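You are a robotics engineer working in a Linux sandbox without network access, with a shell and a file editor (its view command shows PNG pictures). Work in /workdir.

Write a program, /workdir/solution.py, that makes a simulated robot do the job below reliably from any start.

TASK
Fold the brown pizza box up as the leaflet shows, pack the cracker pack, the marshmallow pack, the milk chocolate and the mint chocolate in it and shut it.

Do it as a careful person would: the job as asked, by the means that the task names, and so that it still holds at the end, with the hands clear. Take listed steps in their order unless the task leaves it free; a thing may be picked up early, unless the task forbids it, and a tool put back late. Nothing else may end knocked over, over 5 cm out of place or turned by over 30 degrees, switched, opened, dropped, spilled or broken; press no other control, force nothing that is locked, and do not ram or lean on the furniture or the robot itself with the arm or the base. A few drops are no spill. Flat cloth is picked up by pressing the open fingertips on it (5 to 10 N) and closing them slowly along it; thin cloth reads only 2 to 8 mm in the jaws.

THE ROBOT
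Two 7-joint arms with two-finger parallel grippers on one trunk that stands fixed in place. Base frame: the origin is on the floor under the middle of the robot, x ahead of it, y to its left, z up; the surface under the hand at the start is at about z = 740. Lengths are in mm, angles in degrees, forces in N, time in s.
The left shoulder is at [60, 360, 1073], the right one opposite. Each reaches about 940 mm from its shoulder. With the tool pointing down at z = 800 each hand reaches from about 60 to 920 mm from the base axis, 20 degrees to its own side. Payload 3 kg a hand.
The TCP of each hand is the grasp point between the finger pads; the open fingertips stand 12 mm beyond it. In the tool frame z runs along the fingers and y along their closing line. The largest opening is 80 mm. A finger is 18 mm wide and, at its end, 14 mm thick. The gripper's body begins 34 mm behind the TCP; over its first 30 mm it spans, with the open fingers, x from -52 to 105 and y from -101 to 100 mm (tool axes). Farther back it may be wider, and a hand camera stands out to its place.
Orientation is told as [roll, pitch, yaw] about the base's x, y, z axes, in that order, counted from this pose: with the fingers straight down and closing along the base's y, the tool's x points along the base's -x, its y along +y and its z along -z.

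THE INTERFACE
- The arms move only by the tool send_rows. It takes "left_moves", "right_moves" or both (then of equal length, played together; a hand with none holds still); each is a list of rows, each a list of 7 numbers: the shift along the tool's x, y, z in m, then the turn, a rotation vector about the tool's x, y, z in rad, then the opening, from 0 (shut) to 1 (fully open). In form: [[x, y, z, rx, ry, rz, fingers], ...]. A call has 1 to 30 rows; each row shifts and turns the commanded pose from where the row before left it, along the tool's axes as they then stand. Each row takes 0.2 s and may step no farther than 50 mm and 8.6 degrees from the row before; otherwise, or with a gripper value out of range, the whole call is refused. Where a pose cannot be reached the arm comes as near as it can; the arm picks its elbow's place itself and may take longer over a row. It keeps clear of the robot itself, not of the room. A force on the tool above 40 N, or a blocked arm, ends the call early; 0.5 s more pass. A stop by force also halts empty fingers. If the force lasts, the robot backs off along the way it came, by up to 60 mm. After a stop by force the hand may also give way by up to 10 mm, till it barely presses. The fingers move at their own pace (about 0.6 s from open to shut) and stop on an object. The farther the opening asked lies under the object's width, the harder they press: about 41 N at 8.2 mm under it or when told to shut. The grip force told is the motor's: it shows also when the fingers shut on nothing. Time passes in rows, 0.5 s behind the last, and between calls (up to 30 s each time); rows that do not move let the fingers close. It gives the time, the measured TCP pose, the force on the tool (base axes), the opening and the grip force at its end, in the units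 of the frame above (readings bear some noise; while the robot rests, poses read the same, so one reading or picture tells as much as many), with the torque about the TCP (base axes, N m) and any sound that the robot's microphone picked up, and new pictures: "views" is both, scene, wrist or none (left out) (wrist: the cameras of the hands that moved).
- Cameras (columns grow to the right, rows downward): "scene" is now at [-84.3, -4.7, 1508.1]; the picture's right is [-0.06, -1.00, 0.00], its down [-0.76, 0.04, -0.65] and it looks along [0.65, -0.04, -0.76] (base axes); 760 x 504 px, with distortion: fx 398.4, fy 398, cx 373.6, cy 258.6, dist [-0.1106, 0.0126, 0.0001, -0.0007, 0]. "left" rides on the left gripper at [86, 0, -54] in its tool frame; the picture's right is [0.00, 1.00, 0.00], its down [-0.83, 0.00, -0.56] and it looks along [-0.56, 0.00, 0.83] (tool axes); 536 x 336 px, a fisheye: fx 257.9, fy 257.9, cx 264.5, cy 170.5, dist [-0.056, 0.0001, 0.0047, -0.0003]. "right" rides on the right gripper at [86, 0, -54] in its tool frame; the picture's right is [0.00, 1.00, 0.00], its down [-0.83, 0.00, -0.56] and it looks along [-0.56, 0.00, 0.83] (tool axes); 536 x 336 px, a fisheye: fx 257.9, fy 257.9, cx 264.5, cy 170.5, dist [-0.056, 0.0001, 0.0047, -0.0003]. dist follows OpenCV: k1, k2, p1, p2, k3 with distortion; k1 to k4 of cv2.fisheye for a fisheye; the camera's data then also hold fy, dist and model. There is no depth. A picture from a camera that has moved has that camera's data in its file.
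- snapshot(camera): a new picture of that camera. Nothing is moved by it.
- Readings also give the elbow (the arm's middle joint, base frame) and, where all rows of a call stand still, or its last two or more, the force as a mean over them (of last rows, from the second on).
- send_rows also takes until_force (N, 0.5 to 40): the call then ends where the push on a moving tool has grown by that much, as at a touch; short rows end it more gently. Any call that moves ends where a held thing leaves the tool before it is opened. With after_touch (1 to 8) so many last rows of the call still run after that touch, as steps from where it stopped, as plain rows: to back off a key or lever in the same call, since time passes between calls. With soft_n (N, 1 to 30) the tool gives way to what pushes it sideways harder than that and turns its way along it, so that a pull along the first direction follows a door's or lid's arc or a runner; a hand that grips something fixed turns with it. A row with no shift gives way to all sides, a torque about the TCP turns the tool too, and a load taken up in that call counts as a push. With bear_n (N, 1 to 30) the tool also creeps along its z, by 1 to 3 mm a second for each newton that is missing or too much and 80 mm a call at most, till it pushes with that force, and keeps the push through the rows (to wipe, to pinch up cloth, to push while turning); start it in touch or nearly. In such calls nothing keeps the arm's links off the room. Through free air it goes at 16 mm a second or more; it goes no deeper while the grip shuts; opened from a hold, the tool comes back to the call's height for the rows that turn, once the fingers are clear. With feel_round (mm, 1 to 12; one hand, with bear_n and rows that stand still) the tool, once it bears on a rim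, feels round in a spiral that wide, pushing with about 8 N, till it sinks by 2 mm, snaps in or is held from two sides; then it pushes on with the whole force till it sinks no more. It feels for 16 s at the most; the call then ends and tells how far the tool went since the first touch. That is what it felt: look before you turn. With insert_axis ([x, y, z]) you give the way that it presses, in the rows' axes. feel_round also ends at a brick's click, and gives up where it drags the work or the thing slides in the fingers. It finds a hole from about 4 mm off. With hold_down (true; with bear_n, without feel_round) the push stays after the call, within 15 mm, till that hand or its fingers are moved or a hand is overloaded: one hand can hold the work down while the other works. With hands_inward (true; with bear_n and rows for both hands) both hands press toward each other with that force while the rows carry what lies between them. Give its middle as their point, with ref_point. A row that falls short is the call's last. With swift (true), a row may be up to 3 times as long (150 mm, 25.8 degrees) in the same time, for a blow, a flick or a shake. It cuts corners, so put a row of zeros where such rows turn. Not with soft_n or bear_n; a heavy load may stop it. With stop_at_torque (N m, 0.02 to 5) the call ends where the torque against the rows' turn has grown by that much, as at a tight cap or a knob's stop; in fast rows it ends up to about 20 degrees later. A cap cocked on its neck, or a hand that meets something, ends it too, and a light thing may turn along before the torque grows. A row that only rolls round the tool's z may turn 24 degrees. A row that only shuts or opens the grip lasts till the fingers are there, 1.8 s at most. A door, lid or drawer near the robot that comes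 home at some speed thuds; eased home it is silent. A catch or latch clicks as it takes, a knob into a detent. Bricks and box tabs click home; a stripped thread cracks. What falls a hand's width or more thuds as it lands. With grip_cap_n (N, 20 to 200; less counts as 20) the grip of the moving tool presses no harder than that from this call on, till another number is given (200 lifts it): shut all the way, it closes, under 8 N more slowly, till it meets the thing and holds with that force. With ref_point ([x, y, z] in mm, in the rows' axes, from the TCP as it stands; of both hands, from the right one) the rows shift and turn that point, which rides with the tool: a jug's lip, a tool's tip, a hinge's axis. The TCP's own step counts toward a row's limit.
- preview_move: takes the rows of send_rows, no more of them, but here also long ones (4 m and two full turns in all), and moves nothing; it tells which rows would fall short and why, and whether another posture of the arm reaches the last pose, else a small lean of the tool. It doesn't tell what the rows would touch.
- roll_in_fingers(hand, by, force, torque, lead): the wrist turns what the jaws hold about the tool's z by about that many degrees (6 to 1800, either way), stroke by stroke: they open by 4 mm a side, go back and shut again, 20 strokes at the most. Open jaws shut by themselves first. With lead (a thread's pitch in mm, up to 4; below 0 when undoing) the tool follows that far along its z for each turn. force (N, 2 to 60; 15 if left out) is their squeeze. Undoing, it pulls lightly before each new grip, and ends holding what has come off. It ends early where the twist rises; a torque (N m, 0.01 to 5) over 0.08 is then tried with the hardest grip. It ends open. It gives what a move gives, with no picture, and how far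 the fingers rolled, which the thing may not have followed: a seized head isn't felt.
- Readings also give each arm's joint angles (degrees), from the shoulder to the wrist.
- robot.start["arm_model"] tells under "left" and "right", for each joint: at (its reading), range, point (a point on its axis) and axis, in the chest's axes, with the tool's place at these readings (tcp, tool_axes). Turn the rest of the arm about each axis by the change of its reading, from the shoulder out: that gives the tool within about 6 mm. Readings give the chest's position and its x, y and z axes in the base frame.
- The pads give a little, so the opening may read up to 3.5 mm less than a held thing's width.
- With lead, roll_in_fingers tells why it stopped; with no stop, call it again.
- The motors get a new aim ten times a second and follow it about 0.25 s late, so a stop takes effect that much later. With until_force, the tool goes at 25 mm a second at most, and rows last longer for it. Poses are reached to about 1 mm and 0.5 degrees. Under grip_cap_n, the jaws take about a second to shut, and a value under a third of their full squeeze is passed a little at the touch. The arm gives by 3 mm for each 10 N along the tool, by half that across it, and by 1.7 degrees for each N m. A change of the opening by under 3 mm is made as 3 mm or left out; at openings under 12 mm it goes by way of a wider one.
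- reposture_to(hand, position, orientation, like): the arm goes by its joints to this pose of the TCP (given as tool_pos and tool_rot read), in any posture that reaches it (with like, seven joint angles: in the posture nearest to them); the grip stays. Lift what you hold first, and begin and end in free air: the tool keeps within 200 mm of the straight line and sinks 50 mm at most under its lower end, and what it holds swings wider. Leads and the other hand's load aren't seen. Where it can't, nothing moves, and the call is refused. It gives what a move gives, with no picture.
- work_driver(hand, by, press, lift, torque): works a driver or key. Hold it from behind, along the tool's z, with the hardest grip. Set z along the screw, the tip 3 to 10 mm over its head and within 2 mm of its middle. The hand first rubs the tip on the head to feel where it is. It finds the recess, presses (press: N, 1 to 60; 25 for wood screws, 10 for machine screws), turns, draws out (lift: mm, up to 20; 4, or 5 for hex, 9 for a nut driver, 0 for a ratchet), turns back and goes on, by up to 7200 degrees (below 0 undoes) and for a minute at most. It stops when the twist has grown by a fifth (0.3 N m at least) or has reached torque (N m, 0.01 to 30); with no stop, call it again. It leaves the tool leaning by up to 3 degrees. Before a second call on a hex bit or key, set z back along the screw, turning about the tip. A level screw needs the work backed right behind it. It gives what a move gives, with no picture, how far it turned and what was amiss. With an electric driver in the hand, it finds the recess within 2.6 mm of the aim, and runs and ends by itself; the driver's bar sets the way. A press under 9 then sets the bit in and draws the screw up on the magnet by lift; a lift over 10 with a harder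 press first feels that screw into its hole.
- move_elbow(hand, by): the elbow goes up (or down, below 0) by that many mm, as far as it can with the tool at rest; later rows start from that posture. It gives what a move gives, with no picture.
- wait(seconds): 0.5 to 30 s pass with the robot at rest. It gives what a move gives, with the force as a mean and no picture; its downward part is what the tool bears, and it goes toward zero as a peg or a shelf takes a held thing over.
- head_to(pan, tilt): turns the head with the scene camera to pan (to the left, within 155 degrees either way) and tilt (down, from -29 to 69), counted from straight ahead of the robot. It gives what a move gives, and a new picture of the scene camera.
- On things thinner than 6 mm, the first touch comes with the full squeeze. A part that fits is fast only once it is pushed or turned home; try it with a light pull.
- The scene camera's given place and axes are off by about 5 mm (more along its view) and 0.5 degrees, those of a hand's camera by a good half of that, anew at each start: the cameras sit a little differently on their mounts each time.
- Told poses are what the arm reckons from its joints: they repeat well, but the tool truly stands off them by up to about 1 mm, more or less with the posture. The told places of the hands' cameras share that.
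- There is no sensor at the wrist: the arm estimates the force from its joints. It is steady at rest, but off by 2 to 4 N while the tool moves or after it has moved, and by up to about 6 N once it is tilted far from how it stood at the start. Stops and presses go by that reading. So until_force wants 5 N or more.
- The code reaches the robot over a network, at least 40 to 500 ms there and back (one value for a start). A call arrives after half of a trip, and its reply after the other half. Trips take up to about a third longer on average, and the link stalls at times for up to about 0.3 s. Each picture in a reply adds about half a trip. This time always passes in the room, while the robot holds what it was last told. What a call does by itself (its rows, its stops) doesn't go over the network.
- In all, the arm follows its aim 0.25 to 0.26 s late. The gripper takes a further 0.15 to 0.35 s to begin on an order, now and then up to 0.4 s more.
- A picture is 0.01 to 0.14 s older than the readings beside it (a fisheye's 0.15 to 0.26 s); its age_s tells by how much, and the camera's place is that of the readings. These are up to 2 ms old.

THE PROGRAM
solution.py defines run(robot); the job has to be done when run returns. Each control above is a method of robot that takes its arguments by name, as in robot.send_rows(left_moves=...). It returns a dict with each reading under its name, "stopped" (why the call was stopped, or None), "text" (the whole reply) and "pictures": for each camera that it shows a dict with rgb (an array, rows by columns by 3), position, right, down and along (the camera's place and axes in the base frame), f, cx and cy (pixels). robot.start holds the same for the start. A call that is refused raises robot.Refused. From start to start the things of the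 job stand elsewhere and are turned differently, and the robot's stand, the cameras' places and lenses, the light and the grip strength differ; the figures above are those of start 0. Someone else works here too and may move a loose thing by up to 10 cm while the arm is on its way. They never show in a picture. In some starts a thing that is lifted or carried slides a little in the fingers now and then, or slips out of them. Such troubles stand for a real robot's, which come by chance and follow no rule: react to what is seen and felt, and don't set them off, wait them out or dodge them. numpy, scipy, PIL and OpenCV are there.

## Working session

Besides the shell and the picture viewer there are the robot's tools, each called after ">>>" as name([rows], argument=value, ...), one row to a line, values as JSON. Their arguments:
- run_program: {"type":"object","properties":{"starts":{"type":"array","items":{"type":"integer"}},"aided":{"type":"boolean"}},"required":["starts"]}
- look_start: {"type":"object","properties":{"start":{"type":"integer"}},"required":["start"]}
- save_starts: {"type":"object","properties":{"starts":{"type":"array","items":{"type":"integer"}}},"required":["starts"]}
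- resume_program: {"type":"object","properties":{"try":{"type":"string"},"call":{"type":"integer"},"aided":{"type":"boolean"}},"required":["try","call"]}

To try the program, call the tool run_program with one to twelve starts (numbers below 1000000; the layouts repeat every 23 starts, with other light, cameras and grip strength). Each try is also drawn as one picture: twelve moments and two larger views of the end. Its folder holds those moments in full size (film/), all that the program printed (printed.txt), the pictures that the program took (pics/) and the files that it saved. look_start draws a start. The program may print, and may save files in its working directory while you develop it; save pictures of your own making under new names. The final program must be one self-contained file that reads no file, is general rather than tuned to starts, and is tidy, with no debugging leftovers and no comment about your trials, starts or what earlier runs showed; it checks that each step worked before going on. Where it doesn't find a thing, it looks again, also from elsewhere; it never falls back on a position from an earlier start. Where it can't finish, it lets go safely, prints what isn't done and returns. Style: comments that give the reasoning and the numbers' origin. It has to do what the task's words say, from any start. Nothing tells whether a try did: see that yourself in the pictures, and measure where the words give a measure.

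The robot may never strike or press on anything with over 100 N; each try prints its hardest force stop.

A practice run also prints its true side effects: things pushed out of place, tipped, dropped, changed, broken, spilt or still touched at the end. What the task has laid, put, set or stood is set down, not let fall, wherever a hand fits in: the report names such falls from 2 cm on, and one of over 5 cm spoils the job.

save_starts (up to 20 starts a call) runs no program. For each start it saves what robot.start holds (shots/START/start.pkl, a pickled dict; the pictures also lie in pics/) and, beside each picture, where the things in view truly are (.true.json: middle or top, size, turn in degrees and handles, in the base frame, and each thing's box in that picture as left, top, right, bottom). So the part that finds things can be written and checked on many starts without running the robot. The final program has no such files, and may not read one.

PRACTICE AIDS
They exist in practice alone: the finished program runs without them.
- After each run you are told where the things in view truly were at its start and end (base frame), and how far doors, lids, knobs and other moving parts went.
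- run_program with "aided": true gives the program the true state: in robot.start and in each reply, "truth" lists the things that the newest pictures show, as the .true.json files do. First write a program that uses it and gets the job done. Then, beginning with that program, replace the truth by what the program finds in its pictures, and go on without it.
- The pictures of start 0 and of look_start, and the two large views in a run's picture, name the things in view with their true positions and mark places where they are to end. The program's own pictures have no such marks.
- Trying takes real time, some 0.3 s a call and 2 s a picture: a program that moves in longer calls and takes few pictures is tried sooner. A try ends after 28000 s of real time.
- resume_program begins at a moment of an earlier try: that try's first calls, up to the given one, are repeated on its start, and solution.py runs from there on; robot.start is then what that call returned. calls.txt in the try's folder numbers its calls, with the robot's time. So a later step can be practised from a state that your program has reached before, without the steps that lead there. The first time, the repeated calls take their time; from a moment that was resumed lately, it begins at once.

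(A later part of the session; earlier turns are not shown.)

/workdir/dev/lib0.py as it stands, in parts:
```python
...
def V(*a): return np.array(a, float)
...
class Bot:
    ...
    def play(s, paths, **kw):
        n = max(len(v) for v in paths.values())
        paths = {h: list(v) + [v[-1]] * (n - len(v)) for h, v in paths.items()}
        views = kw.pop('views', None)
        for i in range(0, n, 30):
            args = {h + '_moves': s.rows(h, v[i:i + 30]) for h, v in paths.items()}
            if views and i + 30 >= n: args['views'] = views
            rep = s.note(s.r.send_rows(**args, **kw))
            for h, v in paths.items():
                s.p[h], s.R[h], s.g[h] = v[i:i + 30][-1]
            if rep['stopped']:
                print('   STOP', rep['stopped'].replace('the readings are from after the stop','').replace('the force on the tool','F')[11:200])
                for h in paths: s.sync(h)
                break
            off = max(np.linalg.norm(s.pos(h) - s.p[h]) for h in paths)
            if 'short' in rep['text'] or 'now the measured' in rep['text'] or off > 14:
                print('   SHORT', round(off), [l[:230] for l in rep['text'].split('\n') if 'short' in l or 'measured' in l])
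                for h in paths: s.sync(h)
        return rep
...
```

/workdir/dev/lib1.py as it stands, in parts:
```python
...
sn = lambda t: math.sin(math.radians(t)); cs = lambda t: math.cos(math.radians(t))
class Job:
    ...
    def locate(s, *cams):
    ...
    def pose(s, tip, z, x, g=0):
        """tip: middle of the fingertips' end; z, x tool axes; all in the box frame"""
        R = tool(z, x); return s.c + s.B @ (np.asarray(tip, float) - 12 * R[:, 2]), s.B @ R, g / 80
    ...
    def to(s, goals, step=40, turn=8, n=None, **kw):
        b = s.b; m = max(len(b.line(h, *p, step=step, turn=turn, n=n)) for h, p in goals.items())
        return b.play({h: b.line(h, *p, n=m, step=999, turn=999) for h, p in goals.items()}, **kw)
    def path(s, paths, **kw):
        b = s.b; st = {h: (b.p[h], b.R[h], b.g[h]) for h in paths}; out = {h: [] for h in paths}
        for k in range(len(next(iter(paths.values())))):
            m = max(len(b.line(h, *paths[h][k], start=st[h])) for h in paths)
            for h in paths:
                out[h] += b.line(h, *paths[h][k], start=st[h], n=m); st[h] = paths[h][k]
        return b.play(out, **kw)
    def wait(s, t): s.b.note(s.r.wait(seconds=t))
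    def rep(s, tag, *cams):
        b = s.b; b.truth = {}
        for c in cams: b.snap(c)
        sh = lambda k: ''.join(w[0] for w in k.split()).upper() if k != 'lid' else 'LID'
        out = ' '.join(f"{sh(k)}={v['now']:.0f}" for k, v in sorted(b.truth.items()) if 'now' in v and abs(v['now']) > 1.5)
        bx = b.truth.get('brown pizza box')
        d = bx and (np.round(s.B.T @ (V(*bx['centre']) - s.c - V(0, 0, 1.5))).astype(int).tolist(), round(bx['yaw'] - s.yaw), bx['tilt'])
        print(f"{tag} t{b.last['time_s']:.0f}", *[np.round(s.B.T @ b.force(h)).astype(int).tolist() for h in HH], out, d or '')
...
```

>>> resume_program(try="023_start17", call=92, aided=true)

```text
start 17: the program ran to its end; ended at 175 s after 28 calls; force stops 2, the hardest at 43 N; side effects: smores front is still touched; smores inner is still touched; smores lid is still touched; picture: runs/024_start17/film.png
truly, at the start (base frame, mm): brown pizza box middle [447.0, -141.0, 741.0], turned -92.0 degrees; cracker pack middle [753.0, 64.0, 751.0], turned 23.0 degrees; brown pizza box inside top [449.0, -141.0, 743.0], turned -92.0 degrees; marshmallow pack middle [484.0, 157.0, 752.0], turned -56.0 degrees; milk chocolate middle [607.0, 43.0, 748.0], turned -151.0 degrees; mint chocolate middle [442.0, 52.0, 748.0], turned -12.0 degrees; brown pizza box right side middle [443.0, -244.0, 741.0], turned to 0.0 degrees (shut 90.0, open 0.0); brown pizza box right back ear middle [550.0, -248.0, 741.0], turned to 0.0 degrees (shut 90.0, open 0.0); brown pizza box back wall middle [555.0, -145.0, 741.0], turned to -0.0 degrees (shut 90.0, open 0.0); brown pizza box right front ear middle [333.0, -239.0, 741.0], turned to -0.0 degrees (shut 90.0, open 0.0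); brown pizza box front wall middle [339.0, -136.0, 741.0], turned to -0.0 degrees (shut 90.0, open 0.0); brown pizza box right lid wing middle [657.0, -243.0, 741.0], turned to 0.0 degrees (shut 90.0, open 0.0); brown pizza box wall top middle [311.0, -135.0, 741.0], turned to -0.0 degrees (shut 90.0, open 0.0); brown pizza box left side middle [451.0, -38.0, 741.0], turned to 0.0 degrees (shut 90.0, open 0.0); brown pizza box lid middle [658.0, -150.0, 741.0], turned to 0.0 degrees (shut 90.0, open 0.0); brown pizza box inner wall middle [285.0, -134.0, 741.0], turned to -0.0 degrees (shut 90.0, open 0.0)
truly, at the end (base frame, mm): brown pizza box middle [475.0, -102.0, 788.0], turned -89.0 degrees; cracker pack middle [753.0, 66.0, 751.0], turned 21.0 degrees; brown pizza box inside top [477.0, -102.0, 789.0], turned -89.0 degrees; marshmallow pack middle [484.0, 157.0, 752.0], turned -56.0 degrees; milk chocolate middle [607.0, 50.0, 748.0], turned -157.0 degrees; mint chocolate middle [442.0, 52.0, 748.0], turned -12.0 degrees; brown pizza box inner wall middle [416.0, -103.0, 863.0], turned to 95.6 degrees (shut 90.0, open 0.0); brown pizza box front wall middle [394.0, -103.0, 842.0], turned to 64.8 degrees (shut 90.0, open 0.0); brown pizza box wall top middle [394.0, -103.0, 869.0], turned to 21.5 degrees (shut 90.0, open 0.0); brown pizza box lid middle [679.0, -100.0, 744.0], turned to 14.0 degrees (shut 90.0, open 0.0); brown pizza box left front ear middle [407.0, -52.0, 841.0], turned to 86.8 degrees (shut 90.0, open 0.0); brown pizza box lid flap middle [778.0, -99.0, 741.0], turned to 1.6 degrees (shut 90.0, open 0.0); brown pizza box right lid wing middle [683.0, -193.0, 744.0], turned to 0.2 degrees (shut 90.0, open 0.0); brown pizza box left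 lid wing middle [682.0, -7.0, 744.0], turned to 0.1 degrees (shut 90.0, open 0.0); brown pizza box left side middle [483.0, -22.0, 811.0], turned to 87.0 degrees (shut 90.0, open 0.0); brown pizza box right side middle [484.0, -182.0, 811.0], turned to 87.0 degrees (shut 90.0, open 0.0)
truly, parts that move: brown pizza box right side turns from 90 (shut) to 0 (open) degrees: 0 at the start, 0 to 139.5 on the way, 87 at the end; brown pizza box right back ear turns from 90 (shut) to 0 (open) degrees: 0 at the start, -7 to 146.9 on the way, 83.8 at the end; brown pizza box back wall turns from 90 (shut) to 0 (open) degrees: -0 at the start, -0.9 to 3.3 on the way, 0.3 at the end; brown pizza box right front ear turns from 90 (shut) to 0 (open) degrees: -0 at the start, -6.7 to 147.9 on the way, 86.8 at the end; brown pizza box front wall turns from 90 (shut) to 0 (open) degrees: -0 at the start, -0 to 92.6 on the way, 64.8 at the end; brown pizza box right lid wing turns from 90 (shut) to 0 (open) degrees: 0 at the start, 0 to 0.2 on the way, 0.2 at the end; brown pizza box wall top turns from 90 (shut) to 0 (open) degrees: -0 at the start, -0.5 to 51.5 on the way, 21.5 at the end; brown pizza box left side turns from 90 (shut) to 0 (open) degrees: 0 at the start, 0 to 139.4 on the way, 87 at the end
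[ 494.3 -102.6  740. ] -89.69874333740353
140 t156 [-2, -1, 3] [3, -1, 14] FW=81 IW=58 LFE=88 RFE=87 WT=5 ([0, 1, 0], 0, 0)
54 t158 [-1, -2, 6] [2, 0, 14] FW=92 IW=79 LFE=105 RFE=102 WT=12 ([0, 1, 0], 0, 0)
(-55, -93, 44) 38.7 t159 [-8, -4, 23] [3, 1, 13] FW=93 IW=80 LFE=106 RFE=103 WT=13 ([0, 1, 0], 0, 0)
[]
   STOP row 4 (left hand): F passed its limit at 43 N (); the commanded pose is now the measured one
(-57, -91, 34) 33.7 t161 [-1, -1, 3] [2, 0, 2] FW=91 IW=86 LFE=95 RFE=95 WT=10 ([0, 3, 0], 0, 0)
[]
   SHORT 14 []
(-60, -89, 24) 29.9 t163 [-3, 4, 31] [2, -1, 3] FW=91 IW=108 LFE=91 RFE=91 WT=21 ([1, 3, 0], 0, 0)
[]
   STOP row 6 (left hand): F passed its limit at 42 N (); the commanded pose is now the measured one
(-66, -87, 16) 25.3 t165 [0, -1, 2] [1, 0, 1] FW=89 IW=111 LFE=90 RFE=90 WT=33 ([0, 3, 0], 0, 0)
[]
(-73.5, -86.5, 13) 14.1 t167 [0, 5, 4] [2, -3, 4] FW=90 IW=123 LFE=90 RFE=90 WT=48 ([0, 1, 0], 0, 0)
[]
   STOP row 1 (left hand): the held thing left the tool; the commanded pose is now the measured one
(-73.5, -86.5, 8) 14.3 t168 [0, 1, 0] [1, -1, 1] FW=90 IW=121 LFE=90 RFE=90 WT=49 ([0, 1, 0], 0, 0)
[]
(-73.5, -86.5, 4) 14.3 t170 [-3, 0, 12] [2, -1, 0] FW=90 IW=121 LFE=90 RFE=90 WT=51 ([0, -1, 0], 0, 0)
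[]
up t171 [-1, -1, 1] [1, -1, 0] FW=90 IW=121 LFE=90 RFE=90 WT=52 ([-1, -2, 2], 1, 1)
open t172 [-1, 0, 2] [1, -1, 0] FW=85 IW=98 LFE=89 LS=87 RFE=89 RS=87 WT=34 ([-1, -12, 0], 1, 0)
rest t174 [0, 4, -2] [1, -3, 4] FW=65 IW=96 LFE=87 LS=87 LID=14 LF=2 RFE=87 WT=22 ([-1, -19, 46], 1, 20)
```

```bash
cd /workdir; cat > dev/e12.py <<'E'
def sounds(r): return [l for l in r['text'].split('\n') if 'sound' in l or 'click' in l or 'hear' in l]
def run(robot):
    s = Job(robot); s.locate('left', 'scene'); h = 'left'; print(s.c, s.yaw)
    # pad faces: inner finger at yi, outer finger at yo
    at = lambda yi, yo, z: s.pose(V(0, (yi + yo) / 2, z), -Z, X * SIDE[h], yi - yo)
    s.path({h: [at(-149, -189, 125), at(-149, -189, 80), at(-90, -130, 80)]}); s.rep('80', h, 'scene')
    for a in ((-78, -118, 76), (-76, -116, 64), (-76, -116, 54), (-76, -112, 48), (-75, -106, 42), (-72, -98, 34), (-70, -93, 24), (-70, -89, 16), (-73.5, -86.5, 13), (-73.5, -86.5, 4), (-73.5, -86.5, 2)):
        r = s.to({h: at(*a)}, step=3, n=4); s.rep(f"{a} {s.b.last[h + '_opening']}", h, 'scene'); print(*sounds(r), end='')
    s.to({h: at(-73.5, -86.5, 12)}, step=3); s.rep('up', h)
    s.to({h: at(-45, -120, 12)}, n=2); s.rep('open', h)
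    s.to({h: at(-25, -105, 100)}); s.rep('rest', h, 'scene')
E
cat dev/lib0.py dev/lib1.py dev/e12.py > solution.py
```

```text
(no output)
```

>>> resume_program(try="023_start17", call=92, aided=true)

```text
start 17: the program ran to its end; ended at 182 s after 45 calls; force stops 1, the hardest at 40 N; side effects: smores back is still touched; smores lid is still touched; smores right back ear is still touched; picture: runs/025_start17/film.png
truly, at the start (base frame, mm): brown pizza box middle [447.0, -141.0, 741.0], turned -92.0 degrees; cracker pack middle [753.0, 64.0, 751.0], turned 23.0 degrees; brown pizza box inside top [449.0, -141.0, 743.0], turned -92.0 degrees; marshmallow pack middle [484.0, 157.0, 752.0], turned -56.0 degrees; milk chocolate middle [607.0, 43.0, 748.0], turned -151.0 degrees; mint chocolate middle [442.0, 52.0, 748.0], turned -12.0 degrees; brown pizza box right side middle [443.0, -244.0, 741.0], turned to 0.0 degrees (shut 90.0, open 0.0); brown pizza box right back ear middle [550.0, -248.0, 741.0], turned to 0.0 degrees (shut 90.0, open 0.0); brown pizza box back wall middle [555.0, -145.0, 741.0], turned to -0.0 degrees (shut 90.0, open 0.0); brown pizza box right front ear middle [333.0, -239.0, 741.0], turned to -0.0 degrees (shut 90.0, open 0.0); brown pizza box front wall middle [339.0, -136.0, 741.0], turned to -0.0 degrees (shut 90.0, open 0.0); brown pizza box right lid wing middle [657.0, -243.0, 741.0], turned to 0.0 degrees (shut 90.0, open 0.0); brown pizza box wall top middle [311.0, -135.0, 741.0], turned to -0.0 degrees (shut 90.0, open 0.0); brown pizza box left side middle [451.0, -38.0, 741.0], turned to 0.0 degrees (shut 90.0, open 0.0); brown pizza box lid middle [658.0, -150.0, 741.0], turned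 to 0.0 degrees (shut 90.0, open 0.0); brown pizza box inner wall middle [285.0, -134.0, 741.0], turned to -0.0 degrees (shut 90.0, open 0.0)
truly, at the end (base frame, mm): brown pizza box middle [546.0, -103.0, 742.0], turned -90.0 degrees; cracker pack middle [753.0, 66.0, 751.0], turned 21.0 degrees; brown pizza box inside top [548.0, -103.0, 743.0], turned -90.0 degrees; marshmallow pack middle [484.0, 157.0, 752.0], turned -56.0 degrees; milk chocolate middle [607.0, 50.0, 748.0], turned -157.0 degrees; mint chocolate middle [442.0, 52.0, 748.0], turned -12.0 degrees; brown pizza box lid middle [758.0, -102.0, 741.0], turned to 0.1 degrees (shut 90.0, open 0.0); brown pizza box back wall middle [655.0, -103.0, 742.0], turned to -0.1 degrees (shut 90.0, open 0.0); brown pizza box inner wall middle [398.0, -103.0, 779.0], turned to 41.4 degrees (shut 90.0, open 0.0); brown pizza box wall top middle [413.0, -103.0, 757.0], turned to 0.8 degrees (shut 90.0, open 0.0); brown pizza box right lid wing middle [761.0, -195.0, 742.0], turned to 0.2 degrees (shut 90.0, open 0.0); brown pizza box left back ear middle [628.0, -46.0, 769.0], turned to 86.8 degrees (shut 90.0, open 0.0); brown pizza box right front ear middle [462.0, -158.0, 771.0], turned to 83.7 degrees (shut 90.0, open 0.0); brown pizza box front wall middle [439.0, -103.0, 749.0], turned to 18.0 degrees (shut 90.0, open 0.0); brown pizza box left front ear middle [464.0, -49.0, 770.0], turned to 86.5 degrees (shut 90.0, open 0.0); brown pizza box right back ear middle [616.0, -162.0, 770.0], turned to 115.1 degrees (shut 90.0, open 0.0)
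truly, parts that move: brown pizza box right side turns from 90 (shut) to 0 (open) degrees: 0 at the start, 0 to 0 on the way, 0 at the end; brown pizza box right back ear turns from 90 (shut) to 0 (open) degrees: 0 at the start, 0 to 115.1 on the way, 115.1 at the end; brown pizza box back wall turns from 90 (shut) to 0 (open) degrees: -0 at the start, -0.3 to -0 on the way, -0.1 at the end; brown pizza box right front ear turns from 90 (shut) to 0 (open) degrees: -0 at the start, -0 to 84.3 on the way, 83.7 at the end; brown pizza box front wall turns from 90 (shut) to 0 (open) degrees: -0 at the start, -0 to 58.5 on the way, 18 at the end; brown pizza box right lid wing turns from 90 (shut) to 0 (open) degrees: 0 at the start, 0 to 0.2 on the way, 0.2 at the end; brown pizza box wall top turns from 90 (shut) to 0 (open) degrees: -0 at the start, -0 to 10.3 on the way, 0.8 at the end; brown pizza box left side turns from 90 (shut) to 0 (open) degrees: 0 at the start, 0 to 0 on the way, 0 at the end
[ 494.3 -102.6  740. ] -89.69874333740353
   STOP row 4 (right hand): F passed its limit at 40 N (); the commanded pose is now the measured one
80 t154 [-2, 1, 1] [1, 0, 1] FW=48 IW=42 LFE=87 RBE=84 RFE=84 ([0, 2, 0], 0, 0)
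(-78, -118, 76) 39.6 t160 [-1, -1, 1] [2, -1, 3] FW=48 IW=42 LFE=87 RFE=84 ([0, 2, 0], 0, 0)
(-76, -116, 64) 39.6 t162 [-2, 0, 1] [1, -1, 2] FW=49 IW=42 LFE=87 RFE=84 ([0, 2, 0], 0, 0)
(-76, -116, 54) 39.6 t163 [-1, 0, 1] [2, -1, 2] FW=50 IW=43 LFE=87 RFE=84 ([0, 2, 0], 0, 0)
(-76, -112, 48) 35.9 t165 [-2, -2, 4] [1, 0, 2] FW=55 IW=43 LFE=87 RFE=84 WT=2 ([0, 3, 0], 0, 0)
(-75, -106, 42) 32.6 t167 [-3, -8, 12] [2, 0, 2] FW=58 IW=44 LFE=87 RFE=84 ([0, 3, 0], 0, 0)
(-72, -98, 34) 26.4 t168 [-2, -4, 6] [2, 0, 2] FW=42 IW=54 LFE=87 RBE=84 RFE=84 WT=4 ([1, 25, 0], 0, 0)
(-70, -93, 24) 24.2 t170 [0, -4, 5] [1, 1, 1] FW=28 IW=64 LFE=87 RBE=95 RFE=84 WT=5 ([1, 38, 0], 0, 0)
(-70, -89, 16) 19.8 t172 [-1, -5, 6] [1, 1, 1] FW=18 IW=69 LBE=87 LFE=86 RFE=84 WT=6 ([1, 46, 0], 0, 0)
(-73.5, -86.5, 13) 13.6 t174 [0, -4, 5] [1, 1, 1] FW=14 IW=68 LBE=87 LFE=86 RBE=112 RFE=84 WT=6 ([1, 50, 0], 0, 0)
(-73.5, -86.5, 4) 13.4 t175 [-2, -4, 4] [1, 1, 1] FW=4 IW=74 LBE=87 LFE=86 RBE=114 RFE=84 WT=9 ([1, 52, 0], 0, 0)
(-73.5, -86.5, 2) 13.6 t177 [-2, -4, 6] [1, 1, 1] FW=2 IW=74 LBE=87 LFE=86 RBE=115 RFE=84 WT=10 ([1, 52, 0], 0, 0)
up t178 [-1, -2, 2] [2, 0, 2] FW=12 IW=65 LBE=87 LFE=86 RBE=115 RFE=84 WT=6 ([1, 52, 0], 0, 0)
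open t180 [0, 1, 0] [1, 0, 1] FW=18 IW=41 LBE=87 LFE=86 RBE=115 RFE=84 ([1, 52, 0], 0, 0)
rest t181 [-1, 0, 1] [1, 0, 2] FW=18 IW=41 LBE=87 LFE=86 RBE=115 RFE=84 ([1, 52, 0], 0, 0)
```

```bash
cd /workdir; head -5 runs/025_start17/calls.txt; sed -n 92,98p runs/025_start17/calls.txt; head -5 runs/025_start17/joints.txt; head -6 runs/024_start17/joints.txt; python3 - <<'E'
s=open('dev/lib0.py').read()
s=s.replace("""[11:200])
""","""[11:200], rep['text'] if 'right hand' in rep['stopped'] and 'right' not in paths else '')
""")
open('dev/lib0.py','w').write(s)
E
cat dev/lib0.py dev/lib1.py dev/e12.py > solution.py
```

```text
1 2.1 s reposture_to
2 4.8 s reposture_to
3 6.0 s send_rows
4 7.0 s send_rows
5 8.4 s send_rows
92 152.0 s snapshot
93 152.1 s snapshot
94 152.2 s snapshot
95 153.6 s send_rows
96 153.6 s snapshot
97 153.8 s snapshot
98 160.0 s send_rows
152 [394, -102, 867] [-1, 41, 56, 116, -30, 52, -18] [710, -109, 758] [-25, 68, 47, 95, -16, 29, -78]
154 [328, -104, 874] [3, 29, 56, 128, -37, 41, -4] [710, -109, 758] [-25, 67, 47, 95, -16, 29, -78]
160 [394, -104, 829] [7, 38, 47, 120, -43, 40, -7] [710, -109, 758] [-25, 68, 47, 95, -16, 30, -78]
162 [396, -104, 817] [8, 39, 45, 119, -44, 40, -7] [710, -109, 758] [-25, 68, 47, 95, -16, 30, -78]
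163 [396, -104, 807] [9, 40, 44, 119, -45, 39, -6] [710, -109, 758] [-25, 68, 47, 95, -16, 30, -78]
152 [394, -102, 867] [-1, 41, 56, 116, -30, 52, -18] [710, -109, 758] [-25, 68, 47, 95, -16, 29, -78]
154 [325, -103, 830] [8, 34, 50, 127, -44, 38, 0] [709, -109, 758] [-25, 68, 47, 95, -16, 29, -78]
156 [394, -103, 828] [7, 38, 47, 120, -44, 41, -7] [709, -109, 758] [-25, 68, 47, 95, -16, 29, -78]
158 [421, -104, 808] [8, 42, 44, 116, -45, 41, -9] [709, -109, 758] [-25, 68, 47, 95, -16, 29, -78]
159 [421, -103, 806] [9, 42, 43, 116, -46, 40, -8] [709, -109, 758] [-25, 68, 47, 95, -16, 29, -78]
161 [425, -104, 805] [9, 42, 43, 115, -48, 40, -6] [710, -110, 758] [-25, 67, 47, 95, -16, 29, -78]
```

>>> resume_program(try="023_start17", call=92, aided=true)

```text
start 17: the program ran to its end; ended at 178 s after 45 calls; force stops 0; side effects: smores lid is still touched; picture: runs/026_start17/film.png
truly, at the start (base frame, mm): brown pizza box middle [447.0, -141.0, 741.0], turned -92.0 degrees; cracker pack middle [753.0, 64.0, 751.0], turned 23.0 degrees; brown pizza box inside top [449.0, -141.0, 743.0], turned -92.0 degrees; marshmallow pack middle [484.0, 157.0, 752.0], turned -56.0 degrees; milk chocolate middle [607.0, 43.0, 748.0], turned -151.0 degrees; mint chocolate middle [442.0, 52.0, 748.0], turned -12.0 degrees; brown pizza box right side middle [443.0, -244.0, 741.0], turned to 0.0 degrees (shut 90.0, open 0.0); brown pizza box right back ear middle [550.0, -248.0, 741.0], turned to 0.0 degrees (shut 90.0, open 0.0); brown pizza box back wall middle [555.0, -145.0, 741.0], turned to -0.0 degrees (shut 90.0, open 0.0); brown pizza box right front ear middle [333.0, -239.0, 741.0], turned to -0.0 degrees (shut 90.0, open 0.0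); brown pizza box front wall middle [339.0, -136.0, 741.0], turned to -0.0 degrees (shut 90.0, open 0.0); brown pizza box right lid wing middle [657.0, -243.0, 741.0], turned to 0.0 degrees (shut 90.0, open 0.0); brown pizza box wall top middle [311.0, -135.0, 741.0], turned to -0.0 degrees (shut 90.0, open 0.0); brown pizza box left side middle [451.0, -38.0, 741.0], turned to 0.0 degrees (shut 90.0, open 0.0); brown pizza box lid middle [658.0, -150.0, 741.0], turned to 0.0 degrees (shut 90.0, open 0.0); brown pizza box inner wall middle [285.0, -134.0, 741.0], turned to -0.0 degrees (shut 90.0, open 0.0)
truly, at the end (base frame, mm): brown pizza box middle [494.0, -102.0, 742.0], turned -90.0 degrees; cracker pack middle [753.0, 66.0, 751.0], turned 21.0 degrees; brown pizza box inside top [496.0, -102.0, 743.0], turned -90.0 degrees; marshmallow pack middle [484.0, 157.0, 752.0], turned -56.0 degrees; milk chocolate middle [607.0, 50.0, 748.0], turned -157.0 degrees; mint chocolate middle [442.0, 52.0, 748.0], turned -12.0 degrees; brown pizza box lid middle [705.0, -101.0, 741.0], turned to 0.0 degrees (shut 90.0, open 0.0); brown pizza box inner wall middle [400.0, -102.0, 797.0], turned to 77.9 degrees (shut 90.0, open 0.0); brown pizza box wall top middle [379.0, -103.0, 783.0], turned to 22.9 degrees (shut 90.0, open 0.0); brown pizza box right lid wing middle [709.0, -194.0, 742.0], turned to 0.1 degrees (shut 90.0, open 0.0); brown pizza box lid flap middle [804.0, -101.0, 741.0], turned to 0.1 degrees (shut 90.0, open 0.0); brown pizza box front wall middle [395.0, -102.0, 761.0], turned to 51.9 degrees (shut 90.0, open 0.0); brown pizza box left front ear middle [412.0, -49.0, 770.0], turned to 87.0 degrees (shut 90.0, open 0.0); brown pizza box left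 lid wing middle [708.0, -8.0, 741.0], turned to 0.1 degrees (shut 90.0, open 0.0); brown pizza box back wall middle [602.0, -102.0, 741.0], turned to -0.0 degrees (shut 90.0, open 0.0); brown pizza box right side middle [494.0, -185.0, 765.0], turned to 81.5 degrees (shut 90.0, open 0.0)
truly, parts that move: brown pizza box right side turns from 90 (shut) to 0 (open) degrees: 0 at the start, 0 to 90.3 on the way, 81.5 at the end; brown pizza box right back ear turns from 90 (shut) to 0 (open) degrees: 0 at the start, 0 to 83.8 on the way, 83.8 at the end; brown pizza box back wall turns from 90 (shut) to 0 (open) degrees: -0 at the start, -0.8 to -0 on the way, -0 at the end; brown pizza box right front ear turns from 90 (shut) to 0 (open) degrees: -0 at the start, -0 to 85.3 on the way, 85.3 at the end; brown pizza box front wall turns from 90 (shut) to 0 (open) degrees: -0 at the start, -0 to 90.6 on the way, 51.9 at the end; brown pizza box right lid wing turns from 90 (shut) to 0 (open) degrees: 0 at the start, 0 to 0.1 on the way, 0.1 at the end; brown pizza box wall top turns from 90 (shut) to 0 (open) degrees: -0 at the start, -0 to 45 on the way, 22.9 at the end; brown pizza box left side turns from 90 (shut) to 0 (open) degrees: 0 at the start, 0 to 90.2 on the way, 90.2 at the end
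[ 494.3 -102.6  740. ] -89.69874333740353
80 t154 [-2, 0, 2] [3, 0, 14] FW=73 IW=57 LFE=87 RBE=84 RFE=85 WT=5 ([0, 1, 0], 0, 0)
(-78, -118, 76) 39.4 t156 [-2, 0, 4] [3, 0, 14] FW=80 IW=60 LFE=88 RBE=84 WT=5 ([0, 1, 0], 0, 0)
(-76, -116, 64) 39.6 t158 [-2, 0, 5] [3, 0, 14] FW=76 IW=79 LFE=87 LS=81 WT=9 ([0, 1, 0], 0, 0)
(-76, -116, 54) 39.6 t159 [-2, 1, 8] [3, 0, 14] FW=75 IW=92 LFE=87 LS=81 WT=9 ([0, 1, 0], 0, 0)
(-76, -112, 48) 35.9 t161 [-4, 0, 14] [3, 0, 14] FW=76 IW=100 LFE=88 RS=83 WT=10 ([0, 1, 0], 0, 0)
(-75, -106, 42) 31.5 t163 [-5, 3, 13] [3, 0, 14] FW=80 IW=114 LFE=89 RS=88 WT=10 ([0, 1, 0], 0, 0)
(-72, -98, 34) 26.6 t164 [1, 4, 7] [2, 0, 13] FW=90 IW=137 LFE=90 LS=89 WT=10 ([0, 1, 0], 0, 0)
(-70, -93, 24) 24.0 t166 [-1, 4, 9] [3, -1, 14] FW=90 IW=138 LFE=90 RS=90 WT=15 ([0, 1, 0], 0, 0)
(-70, -89, 16) 20.2 t167 [0, 5, 9] [3, -1, 14] FW=91 IW=135 LFE=90 LS=90 WT=22 ([0, 0, 0], 0, 0)
(-73.5, -86.5, 13) 16.5 t170 [-1, 4, 10] [3, -2, 14] FW=91 IW=130 LFE=90 LS=90 WT=35 ([0, 0, 0], 0, 0)
(-73.5, -86.5, 4) 15.0 t172 [-1, 1, 13] [2, -1, 14] FW=91 IW=126 LFE=90 RS=90 WT=44 ([0, 0, 0], 0, 0)
(-73.5, -86.5, 2) 15.0 t173 [-2, 1, 15] [2, -1, 14] FW=90 IW=126 LFE=90 RS=90 WT=45 ([0, 0, 0], 0, 0)
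up t175 [0, 4, -1] [2, -2, 14] FW=91 IW=126 LFE=90 RS=90 WT=45 ([-1, 0, 2], 0, 1)
open t176 [-2, 0, 1] [2, -2, 14] FW=59 IW=88 LFE=87 RS=83 WT=23 ([-1, 0, 0], 0, 0)
rest t178 [-2, -1, 0] [2, -2, 14] FW=52 IW=78 LFE=87 RS=82 WT=23 ([-1, 0, 0], 0, 0)
```

```bash
cd /workdir
cat > dev/e12.py <<'E'
def sounds(r): return [l for l in r['text'].split('\n') if 'sound' in l or 'click' in l or 'hear' in l]
def crease(s, h):
    u = lambda a: V(0, -cs(a), sn(a))
    def at(phi, w, i, push=0, g=0, r=22):
        return s.pose(V(0, -84, 1.5) + (47.5 - push) * u(phi) + 7 * u(phi + w) + r * u(phi + w + i), -u(phi + w + i), X * SIDE[h], g)
    s.path({h: [at(55, 2, 1, 0, 60, 75)]}); s.to({h: at(55, 2, 1, 0, 60)}, step=12); s.to({h: at(55, 2, 1)}, n=2); s.rep(f"grip {s.b.last[h + '_opening']}", h)
    K = [(55, 2, 1, 0), (82, 6, 4, 2), (82, 14, 8, 5), (80, 32, 8, 5), (62, 55, 8, 4), (40, 88, 4, 3)]
    for a, b in zip(K, K[1:]):
        s.path({h: [at(*p) for p in np.linspace(a, b, 6)[1:]]}); s.rep(b, h)
    s.wait(3)
    s.path({h: [at(*p) for p in np.linspace(K[-1], (48, 54, 0, 0), 6)[1:]]})
    s.to({h: at(48, 54, 0, 0, 30)}, n=2); s.to({h: at(48, 54, 0, 0, 30, 75)}); s.rep('rest', h, 'scene')
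def roll(s, h):
    at = lambda yi, yo, z: s.pose(V(0, (yi + yo) / 2, z), -Z, X * SIDE[h], yi - yo)
    s.path({h: [at(-149, -189, 125), at(-149, -189, 80), at(-90, -130, 80)]}); s.rep('80', h)
    for a in ((-78, -118, 74), (-74, -114, 62), (-72, -112, 52), (-70, -106, 44), (-68, -100, 38), (-66, -94, 30), (-66, -90, 22), (-70, -88, 14), (-75, -86, 12)):
        r = s.to({h: at(*a)}, step=3, n=4); s.rep(f"{a} {s.b.last[h + '_opening']}", h); print(*sounds(r), end='')
    s.to({h: at(-45, -120, 12)}, n=2); s.rep('open', h)
    s.to({h: at(-25, -105, 100)}); s.rep('rest', h, 'scene')
def run(robot):
    s = Job(robot); s.locate('left', 'scene'); h = 'left'; print(s.c, s.yaw)
    crease(s, h); roll(s, h)
E
cat dev/lib0.py dev/lib1.py dev/e12.py > solution.py; grep -E "^17[23] " runs/026_start17/joints.txt | cut -c1-30
```

```text
172 [416, -104, 761] [12, 47, 
173 [416, -104, 761] [12, 48, 
```

>>> resume_program(try="023_start17", call=76, aided=true)

```text
start 17: the program ran to its end; ended at 176 s after 47 calls; force stops 1, the hardest at 42 N; side effects: smores lid is still touched; picture: runs/027_start17/film.png
truly, at the start (base frame, mm): brown pizza box middle [447.0, -141.0, 741.0], turned -92.0 degrees; cracker pack middle [753.0, 64.0, 751.0], turned 23.0 degrees; brown pizza box inside top [449.0, -141.0, 743.0], turned -92.0 degrees; marshmallow pack middle [484.0, 157.0, 752.0], turned -56.0 degrees; milk chocolate middle [607.0, 43.0, 748.0], turned -151.0 degrees; mint chocolate middle [442.0, 52.0, 748.0], turned -12.0 degrees; brown pizza box right side middle [443.0, -244.0, 741.0], turned to 0.0 degrees (shut 90.0, open 0.0); brown pizza box right back ear middle [550.0, -248.0, 741.0], turned to 0.0 degrees (shut 90.0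, open 0.0); brown pizza box back wall middle [555.0, -145.0, 741.0], turned to -0.0 degrees (shut 90.0, open 0.0); brown pizza box right front ear middle [333.0, -239.0, 741.0], turned to -0.0 degrees (shut 90.0, open 0.0); brown pizza box front wall middle [339.0, -136.0, 741.0], turned to -0.0 degrees (shut 90.0, open 0.0); brown pizza box right lid wing middle [657.0, -243.0, 741.0], turned to 0.0 degrees (shut 90.0, open 0.0); brown pizza box wall top middle [311.0, -135.0, 741.0], turned to -0.0 degrees (shut 90.0, open 0.0); brown pizza box left side middle [451.0, -38.0, 741.0], turned to 0.0 degrees (shut 90.0, open 0.0); brown pizza box lid middle [658.0, -150.0, 741.0], turned to 0.0 degrees (shut 90.0, open 0.0); brown pizza box inner wall middle [285.0, -134.0, 741.0], turned to -0.0 degrees (shut 90.0, open 0.0)
truly, at the end (base frame, mm): brown pizza box middle [494.0, -103.0, 742.0], turned -90.0 degrees; cracker pack middle [753.0, 66.0, 751.0], turned 21.0 degrees; brown pizza box inside top [496.0, -103.0, 743.0], turned -90.0 degrees; marshmallow pack middle [484.0, 157.0, 752.0], turned -56.0 degrees; milk chocolate middle [607.0, 50.0, 748.0], turned -157.0 degrees; mint chocolate middle [442.0, 52.0, 748.0], turned -12.0 degrees; brown pizza box lid middle [706.0, -101.0, 741.0], turned to 0.2 degrees (shut 90.0, open 0.0); brown pizza box inner wall middle [399.0, -103.0, 800.0], turned to 34.3 degrees (shut 90.0, open 0.0); brown pizza box wall top middle [381.0, -103.0, 782.0], turned to 54.9 degrees (shut 90.0, open 0.0); brown pizza box right lid wing middle [709.0, -194.0, 742.0], turned to 0.1 degrees (shut 90.0, open 0.0); brown pizza box lid flap middle [804.0, -101.0, 742.0], turned to 0.1 degrees (shut 90.0, open 0.0); brown pizza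 box front wall middle [395.0, -103.0, 760.0], turned to 50.4 degrees (shut 90.0, open 0.0); brown pizza box left front ear middle [412.0, -50.0, 770.0], turned to 87.1 degrees (shut 90.0, open 0.0); brown pizza box right front ear middle [411.0, -157.0, 770.0], turned to 84.3 degrees (shut 90.0, open 0.0); brown pizza box left lid wing middle [708.0, -8.0, 742.0], turned to 0.1 degrees (shut 90.0, open 0.0); brown pizza box back wall middle [603.0, -102.0, 742.0], turned to -0.2 degrees (shut 90.0, open 0.0)
truly, parts that move: brown pizza box right side turns from 90 (shut) to 0 (open) degrees: 0 at the start, 0 to 139.5 on the way, 80.3 at the end; brown pizza box right back ear turns from 90 (shut) to 0 (open) degrees: 0 at the start, -7 to 146.9 on the way, 83.8 at the end; brown pizza box back wall turns from 90 (shut) to 0 (open) degrees: -0 at the start, -0.9 to 3.3 on the way, -0.2 at the end; brown pizza box right front ear turns from 90 (shut) to 0 (open) degrees: -0 at the start, -6.7 to 147.9 on the way, 84.3 at the end; brown pizza box front wall turns from 90 (shut) to 0 (open) degrees: -0 at the start, -0 to 91.4 on the way, 50.4 at the end; brown pizza box right lid wing turns from 90 (shut) to 0 (open) degrees: 0 at the start, 0 to 0.1 on the way, 0.1 at the end; brown pizza box wall top turns from 90 (shut) to 0 (open) degrees: -0 at the start, -0.5 to 97.6 on the way, 54.9 at the end; brown pizza box left side turns from 90 (shut) to 0 (open) degrees: 0 at the start, 0 to 139.4 on the way, 81.4 at the end
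[ 495.  -102.6  740. ] -89.69954267392288
grip 2.9 t139 [-1, -1, 1] [2, 3, 13] FW=56 LFE=87 RFE=84 ([-1, 0, 0], 0, 0)
(82, 6, 4, 2) t140 [-4, -1, 5] [2, 2, 13] FW=82 IW=5 LFE=88 RFE=88 WT=5 ([-1, 0, 0], 0, 0)
(82, 14, 8, 5) t142 [-4, -1, 13] [2, 2, 13] FW=84 IW=10 LFE=88 RFE=88 WT=11 ([-1, 0, 0], 0, 0)
(80, 32, 8, 5) t144 [-2, 0, 11] [2, 1, 14] FW=83 IW=15 LFE=88 RFE=88 WT=23 ([-1, 0, 0], 0, 0)
(62, 55, 8, 4) t146 [-3, -3, 10] [2, 2, 13] FW=64 IW=11 LFE=87 RFE=84 WT=51 ([-1, 0, 0], 0, 0)
   SHORT 8 ['left hand out of reach, approached as far as the arm can: row 5 (row 5: the arm would meet the other arm; short by 3.0 mm and 1.0 degrees)']
(40, 88, 4, 3) t147 [-4, -3, 7] [2, 2, 13] FW=48 IW=9 LFE=87 RFE=84 WT=74 ([-1, 0, 0], 0, 0)
rest t155 [0, -1, 1] [1, 3, 11] FW=47 LFE=87 RFE=84 WT=42 ([-1, 0, 0], 0, 0)
80 t157 [-2, -3, 1] [3, 1, 13] FW=72 IW=3 LFE=87 RFE=85 WT=56 ([-1, 0, 0], 0, 0)
(-78, -118, 74) 39.6 t159 [-1, -2, 3] [2, 1, 13] FW=79 IW=4 LFE=87 RFE=88 WT=62 ([-1, 0, 0], 0, 0)
(-74, -114, 62) 39.8 t161 [-2, 1, 6] [2, 1, 13] FW=78 IW=10 LFE=90 RFE=93 WT=76 ([-1, 0, 0], 0, 0)
(-72, -112, 52) 39.8 t162 [-4, 0, 7] [2, 1, 13] FW=78 IW=11 LFE=92 RFE=94 WT=90 ([0, 0, 0], 0, 0)
(-70, -106, 44) 34.1 t164 [-7, -9, 23] [2, 2, 12] FW=77 IW=13 LFE=90 RFE=93 WT=93 ([0, 0, 0], 0, 0)
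(-68, -100, 38) 31.2 t166 [-7, -6, 30] [2, 2, 12] FW=82 IW=28 LFE=96 RFE=97 WT=86 ([0, 0, 0], 0, 0)
   STOP row 4 (left hand): F passed its limit at 42 N (); the commanded pose is now the measured one 
(-66, -94, 30) 28.4 t167 [0, -1, 5] [2, 1, 1] FW=82 IW=21 LFE=92 RFE=92 WT=89 ([0, 0, 0], 0, 0)
(-66, -90, 22) 25.1 t170 [-1, 3, 6] [2, -2, 3] FW=89 IW=61 LFE=90 RFE=90 WT=98 ([0, 0, 0], 0, 0)
(-70, -88, 14) 21.3 t171 [-4, 6, 17] [1, -2, 3] FW=89 IW=62 LFE=90 RFE=90 WT=97 ([0, -1, 0], 0, 0)
(-75, -86, 12) 20.5 t173 [-4, 7, 20] [1, -2, 3] FW=89 IW=66 LFE=90 RFE=90 WT=94 ([0, -1, 0], 0, 0)
open t174 [-2, 1, 0] [1, -2, 3] FW=87 IW=51 LFE=89 RFE=89 WT=84 ([0, -1, 0], 0, 0)
rest t176 [-1, 0, 1] [1, -2, 3] FW=50 IW=34 LFE=87 RFE=84 WT=55 ([0, -1, 0], 0, 0)
```

```bash
cd /workdir
python3 - <<'E'
s=open('/workdir/dev/e12.py').read()
s=s.replace("((-78, -118, 74), (-74, -114, 62), (-72, -112, 52), (-70, -106, 44), (-68, -100, 38), (-66, -94, 30), (-66, -90, 22), (-70, -88, 14), (-75, -86, 12))",
 "((-78, -118, 74), (-66, -106, 54), (-60, -100, 47), (-56, -90, 42), (-55, -88, 30), (-56, -88, 18), (-57, -87, 7), (-64, -87, 8), (-70, -87, 9), (-75, -86, 10), (-80, -82, 10))")
s=s.replace("    crease(s, h); roll(s, h)","    roll(s, h)")
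open('/workdir/dev/e12.py','w').write(s)
E
cat dev/lib0.py dev/lib1.py dev/e12.py > solution.py; sed -n 94,102p runs/027_start17/calls.txt
```

```text
94 152.5 s send_rows
95 154.3 s send_rows
96 155.3 s send_rows
97 155.4 s snapshot
98 155.5 s snapshot
99 157.3 s send_rows
100 157.4 s snapshot
101 159.0 s send_rows
102 159.1 s snapshot
```

>>> resume_program(try="027_start17", call=98, aided=true)

```text
start 17: the program ran to its end; ended at 181 s after 31 calls; force stops 1, the hardest at 40 N; side effects: smores lid is still touched; picture: runs/028_start17/film.png
truly, at the start (base frame, mm): brown pizza box middle [447.0, -141.0, 741.0], turned -92.0 degrees; cracker pack middle [753.0, 64.0, 751.0], turned 23.0 degrees; brown pizza box inside top [449.0, -141.0, 743.0], turned -92.0 degrees; marshmallow pack middle [484.0, 157.0, 752.0], turned -56.0 degrees; milk chocolate middle [607.0, 43.0, 748.0], turned -151.0 degrees; mint chocolate middle [442.0, 52.0, 748.0], turned -12.0 degrees; brown pizza box right side middle [443.0, -244.0, 741.0], turned to 0.0 degrees (shut 90.0, open 0.0); brown pizza box right back ear middle [550.0, -248.0, 741.0], turned to 0.0 degrees (shut 90.0, open 0.0); brown pizza box back wall middle [555.0, -145.0, 741.0], turned to -0.0 degrees (shut 90.0, open 0.0); brown pizza box right front ear middle [333.0, -239.0, 741.0], turned to -0.0 degrees (shut 90.0, open 0.0); brown pizza box front wall middle [339.0, -136.0, 741.0], turned to -0.0 degrees (shut 90.0, open 0.0); brown pizza box right lid wing middle [657.0, -243.0, 741.0], turned to 0.0 degrees (shut 90.0, open 0.0); brown pizza box wall top middle [311.0, -135.0, 741.0], turned to -0.0 degrees (shut 90.0, open 0.0); brown pizza box left side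 middle [451.0, -38.0, 741.0], turned to 0.0 degrees (shut 90.0, open 0.0); brown pizza box lid middle [658.0, -150.0, 741.0], turned to 0.0 degrees (shut 90.0, open 0.0); brown pizza box inner wall middle [285.0, -134.0, 741.0], turned to -0.0 degrees (shut 90.0, open 0.0)
truly, at the end (base frame, mm): brown pizza box middle [487.0, -104.0, 742.0], turned -90.0 degrees; cracker pack middle [753.0, 66.0, 751.0], turned 21.0 degrees; brown pizza box inside top [489.0, -104.0, 743.0], turned -90.0 degrees; marshmallow pack middle [484.0, 157.0, 752.0], turned -56.0 degrees; milk chocolate middle [607.0, 50.0, 748.0], turned -157.0 degrees; mint chocolate middle [442.0, 52.0, 748.0], turned -12.0 degrees; brown pizza box lid middle [699.0, -102.0, 741.0], turned to 0.1 degrees (shut 90.0, open 0.0); brown pizza box inner wall middle [395.0, -104.0, 797.0], turned to 43.2 degrees (shut 90.0, open 0.0); brown pizza box wall top middle [374.0, -105.0, 782.0], turned to 55.4 degrees (shut 90.0, open 0.0); brown pizza box right lid wing middle [703.0, -195.0, 742.0], turned to 0.2 degrees (shut 90.0, open 0.0); brown pizza box lid flap middle [797.0, -101.0, 742.0], turned to 0.1 degrees (shut 90.0, open 0.0); brown pizza box left front ear middle [404.0, -51.0, 770.0], turned to 86.4 degrees (shut 90.0, open 0.0); brown pizza box front wall middle [388.0, -105.0, 760.0], turned to 50.7 degrees (shut 90.0, open 0.0); brown pizza box left lid wing middle [701.0, -9.0, 742.0], turned to 0.1 degrees (shut 90.0, open 0.0); brown pizza box back wall middle [596.0, -103.0, 742.0], turned to -0.2 degrees (shut 90.0, open 0.0); brown pizza box left side middle [487.0, -21.0, 765.0], turned to 81.3 degrees (shut 90.0, open 0.0)
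truly, parts that move: brown pizza box right side turns from 90 (shut) to 0 (open) degrees: 0 at the start, 0 to 0 on the way, 0 at the end; brown pizza box right back ear turns from 90 (shut) to 0 (open) degrees: 0 at the start, 0 to 83.8 on the way, 83.8 at the end; brown pizza box back wall turns from 90 (shut) to 0 (open) degrees: -0 at the start, -0.2 to -0 on the way, -0.2 at the end; brown pizza box right front ear turns from 90 (shut) to 0 (open) degrees: -0 at the start, -0 to 105 on the way, 84.3 at the end; brown pizza box front wall turns from 90 (shut) to 0 (open) degrees: -0 at the start, -0 to 90.4 on the way, 50.7 at the end; brown pizza box right lid wing turns from 90 (shut) to 0 (open) degrees: 0 at the start, 0 to 0.2 on the way, 0.2 at the end; brown pizza box wall top turns from 90 (shut) to 0 (open) degrees: -0 at the start, -0 to 97.8 on the way, 55.4 at the end; brown pizza box left side turns from 90 (shut) to 0 (open) degrees: 0 at the start, 0 to 91.3 on the way, 81.3 at the end
[ 494.3 -102.6  740. ] -89.69874333740353
80 t158 [-1, -1, 2] [3, -1, 14] FW=71 IW=3 LFE=87 RFE=85 WT=54 ([0, 1, 0], 0, 0)
(-78, -118, 74) 39.6 t159 [-2, 0, 2] [3, -1, 14] FW=77 IW=4 LFE=87 RFE=86 WT=61 ([0, 1, 0], 0, 0)
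(-66, -106, 54) 40.0 t162 [-3, 0, 7] [3, -1, 14] FW=82 IW=11 LFE=97 RFE=99 WT=80 ([0, 1, 0], 0, 0)
(-60, -100, 47) 40.0 t163 [-3, 0, 9] [3, -1, 14] FW=88 IW=11 LFE=103 RFE=105 WT=88 ([0, 1, 0], 0, 0)
(-56, -90, 42) 33.0 t165 [-3, -5, 13] [3, 0, 13] FW=89 IW=11 LFE=104 RFE=105 WT=91 ([0, 1, 0], 0, 0)
   STOP row 5 (left hand): F passed its limit at 40 N (); the commanded pose is now the measured one 
(-55, -88, 30) 34.1 t166 [0, 0, 6] [2, -1, 2] FW=90 IW=9 LFE=100 RFE=100 WT=90 ([0, 2, 0], 0, 0)
(-56, -88, 18) 31.5 t169 [-1, 2, 5] [3, -2, 4] FW=89 IW=53 LFE=90 LS=91 RFE=90 WT=98 ([0, 2, 0], 0, 0)
(-57, -87, 7) 31.7 t171 [-3, 3, 4] [3, -2, 4] FW=89 IW=60 LFE=90 LS=91 RFE=90 WT=97 ([0, 1, 0], 0, 0)
(-64, -87, 8) 25.7 t172 [-1, 4, 2] [1, -3, 4] FW=89 IW=64 LFE=90 LS=91 RFE=90 WT=95 ([0, -3, 0], 0, 0)
(-70, -87, 9) 23.1 t175 [-1, 5, 0] [2, -3, 4] FW=89 IW=74 LFE=90 LS=90 RFE=90 WT=88 ([0, -4, 0], 0, 1)
(-75, -86, 10) 21.8 t176 [-2, 3, -1] [2, -3, 4] FW=89 IW=79 LFE=90 LS=89 RFE=90 WT=85 ([1, -5, 0], 0, 1)
(-80, -82, 10) 21.6 t178 [-1, 3, 1] [1, -3, 4] FW=89 IW=80 LFE=90 LS=89 RFE=90 WT=85 ([0, -7, 0], 0, 1)
open t179 [-1, -1, 1] [1, -2, 4] FW=66 IW=47 LFE=88 LS=86 RFE=87 WT=62 ([1, -7, 0], 0, 0)
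rest t181 [-1, 0, 2] [1, -2, 4] FW=51 IW=43 LFE=86 LS=81 RFE=84 WT=55 ([1, -7, 0], 0, 0)
```

```bash
cd /workdir
sed -n 110,116p runs/028_start17/calls.txt
cat > dev/e13.py <<'E'
def sounds(r): return [l for l in r['text'].split('\n') if 'sound' in l or 'click' in l or 'hear' in l]
def run(robot):
    s = Job(robot); s.locate('left', 'scene'); h = 'left'; print(s.c, s.yaw)
    at = lambda yi, yo, z, a=0: s.pose(V(0, (yi + yo) / 2, z), -Z * cs(a) - Y * sn(a), X * SIDE[h], yi - yo)
    for a in ((-57, -90, 18, 8), (-57, -90, 10, 8), (-66, -89, 10, 8), (-72, -89, 10, 8), (-77, -88, 10, 8), (-82, -83, 10, 8), (-77, -88, 10, 4), (-75, -90, 10, 4), (-72, -93, 10, 0)):
        r = s.to({h: at(*a)}, step=3, n=4); s.rep(f"{a} {s.b.last[h + '_opening']}", h); print(*sounds(r), end='')
    s.to({h: at(-45, -120, 12)}, n=2); s.rep('open', h)
    s.to({h: at(-25, -105, 100)}); s.rep('rest', h, 'scene')
E
cat dev/lib0.py dev/lib1.py dev/e13.py > solution.py
```

```text
110 164.6 s snapshot
111 166.4 s send_rows
112 166.5 s snapshot
113 169.1 s send_rows
114 169.2 s snapshot
115 170.6 s send_rows
116 170.6 s snapshot
```

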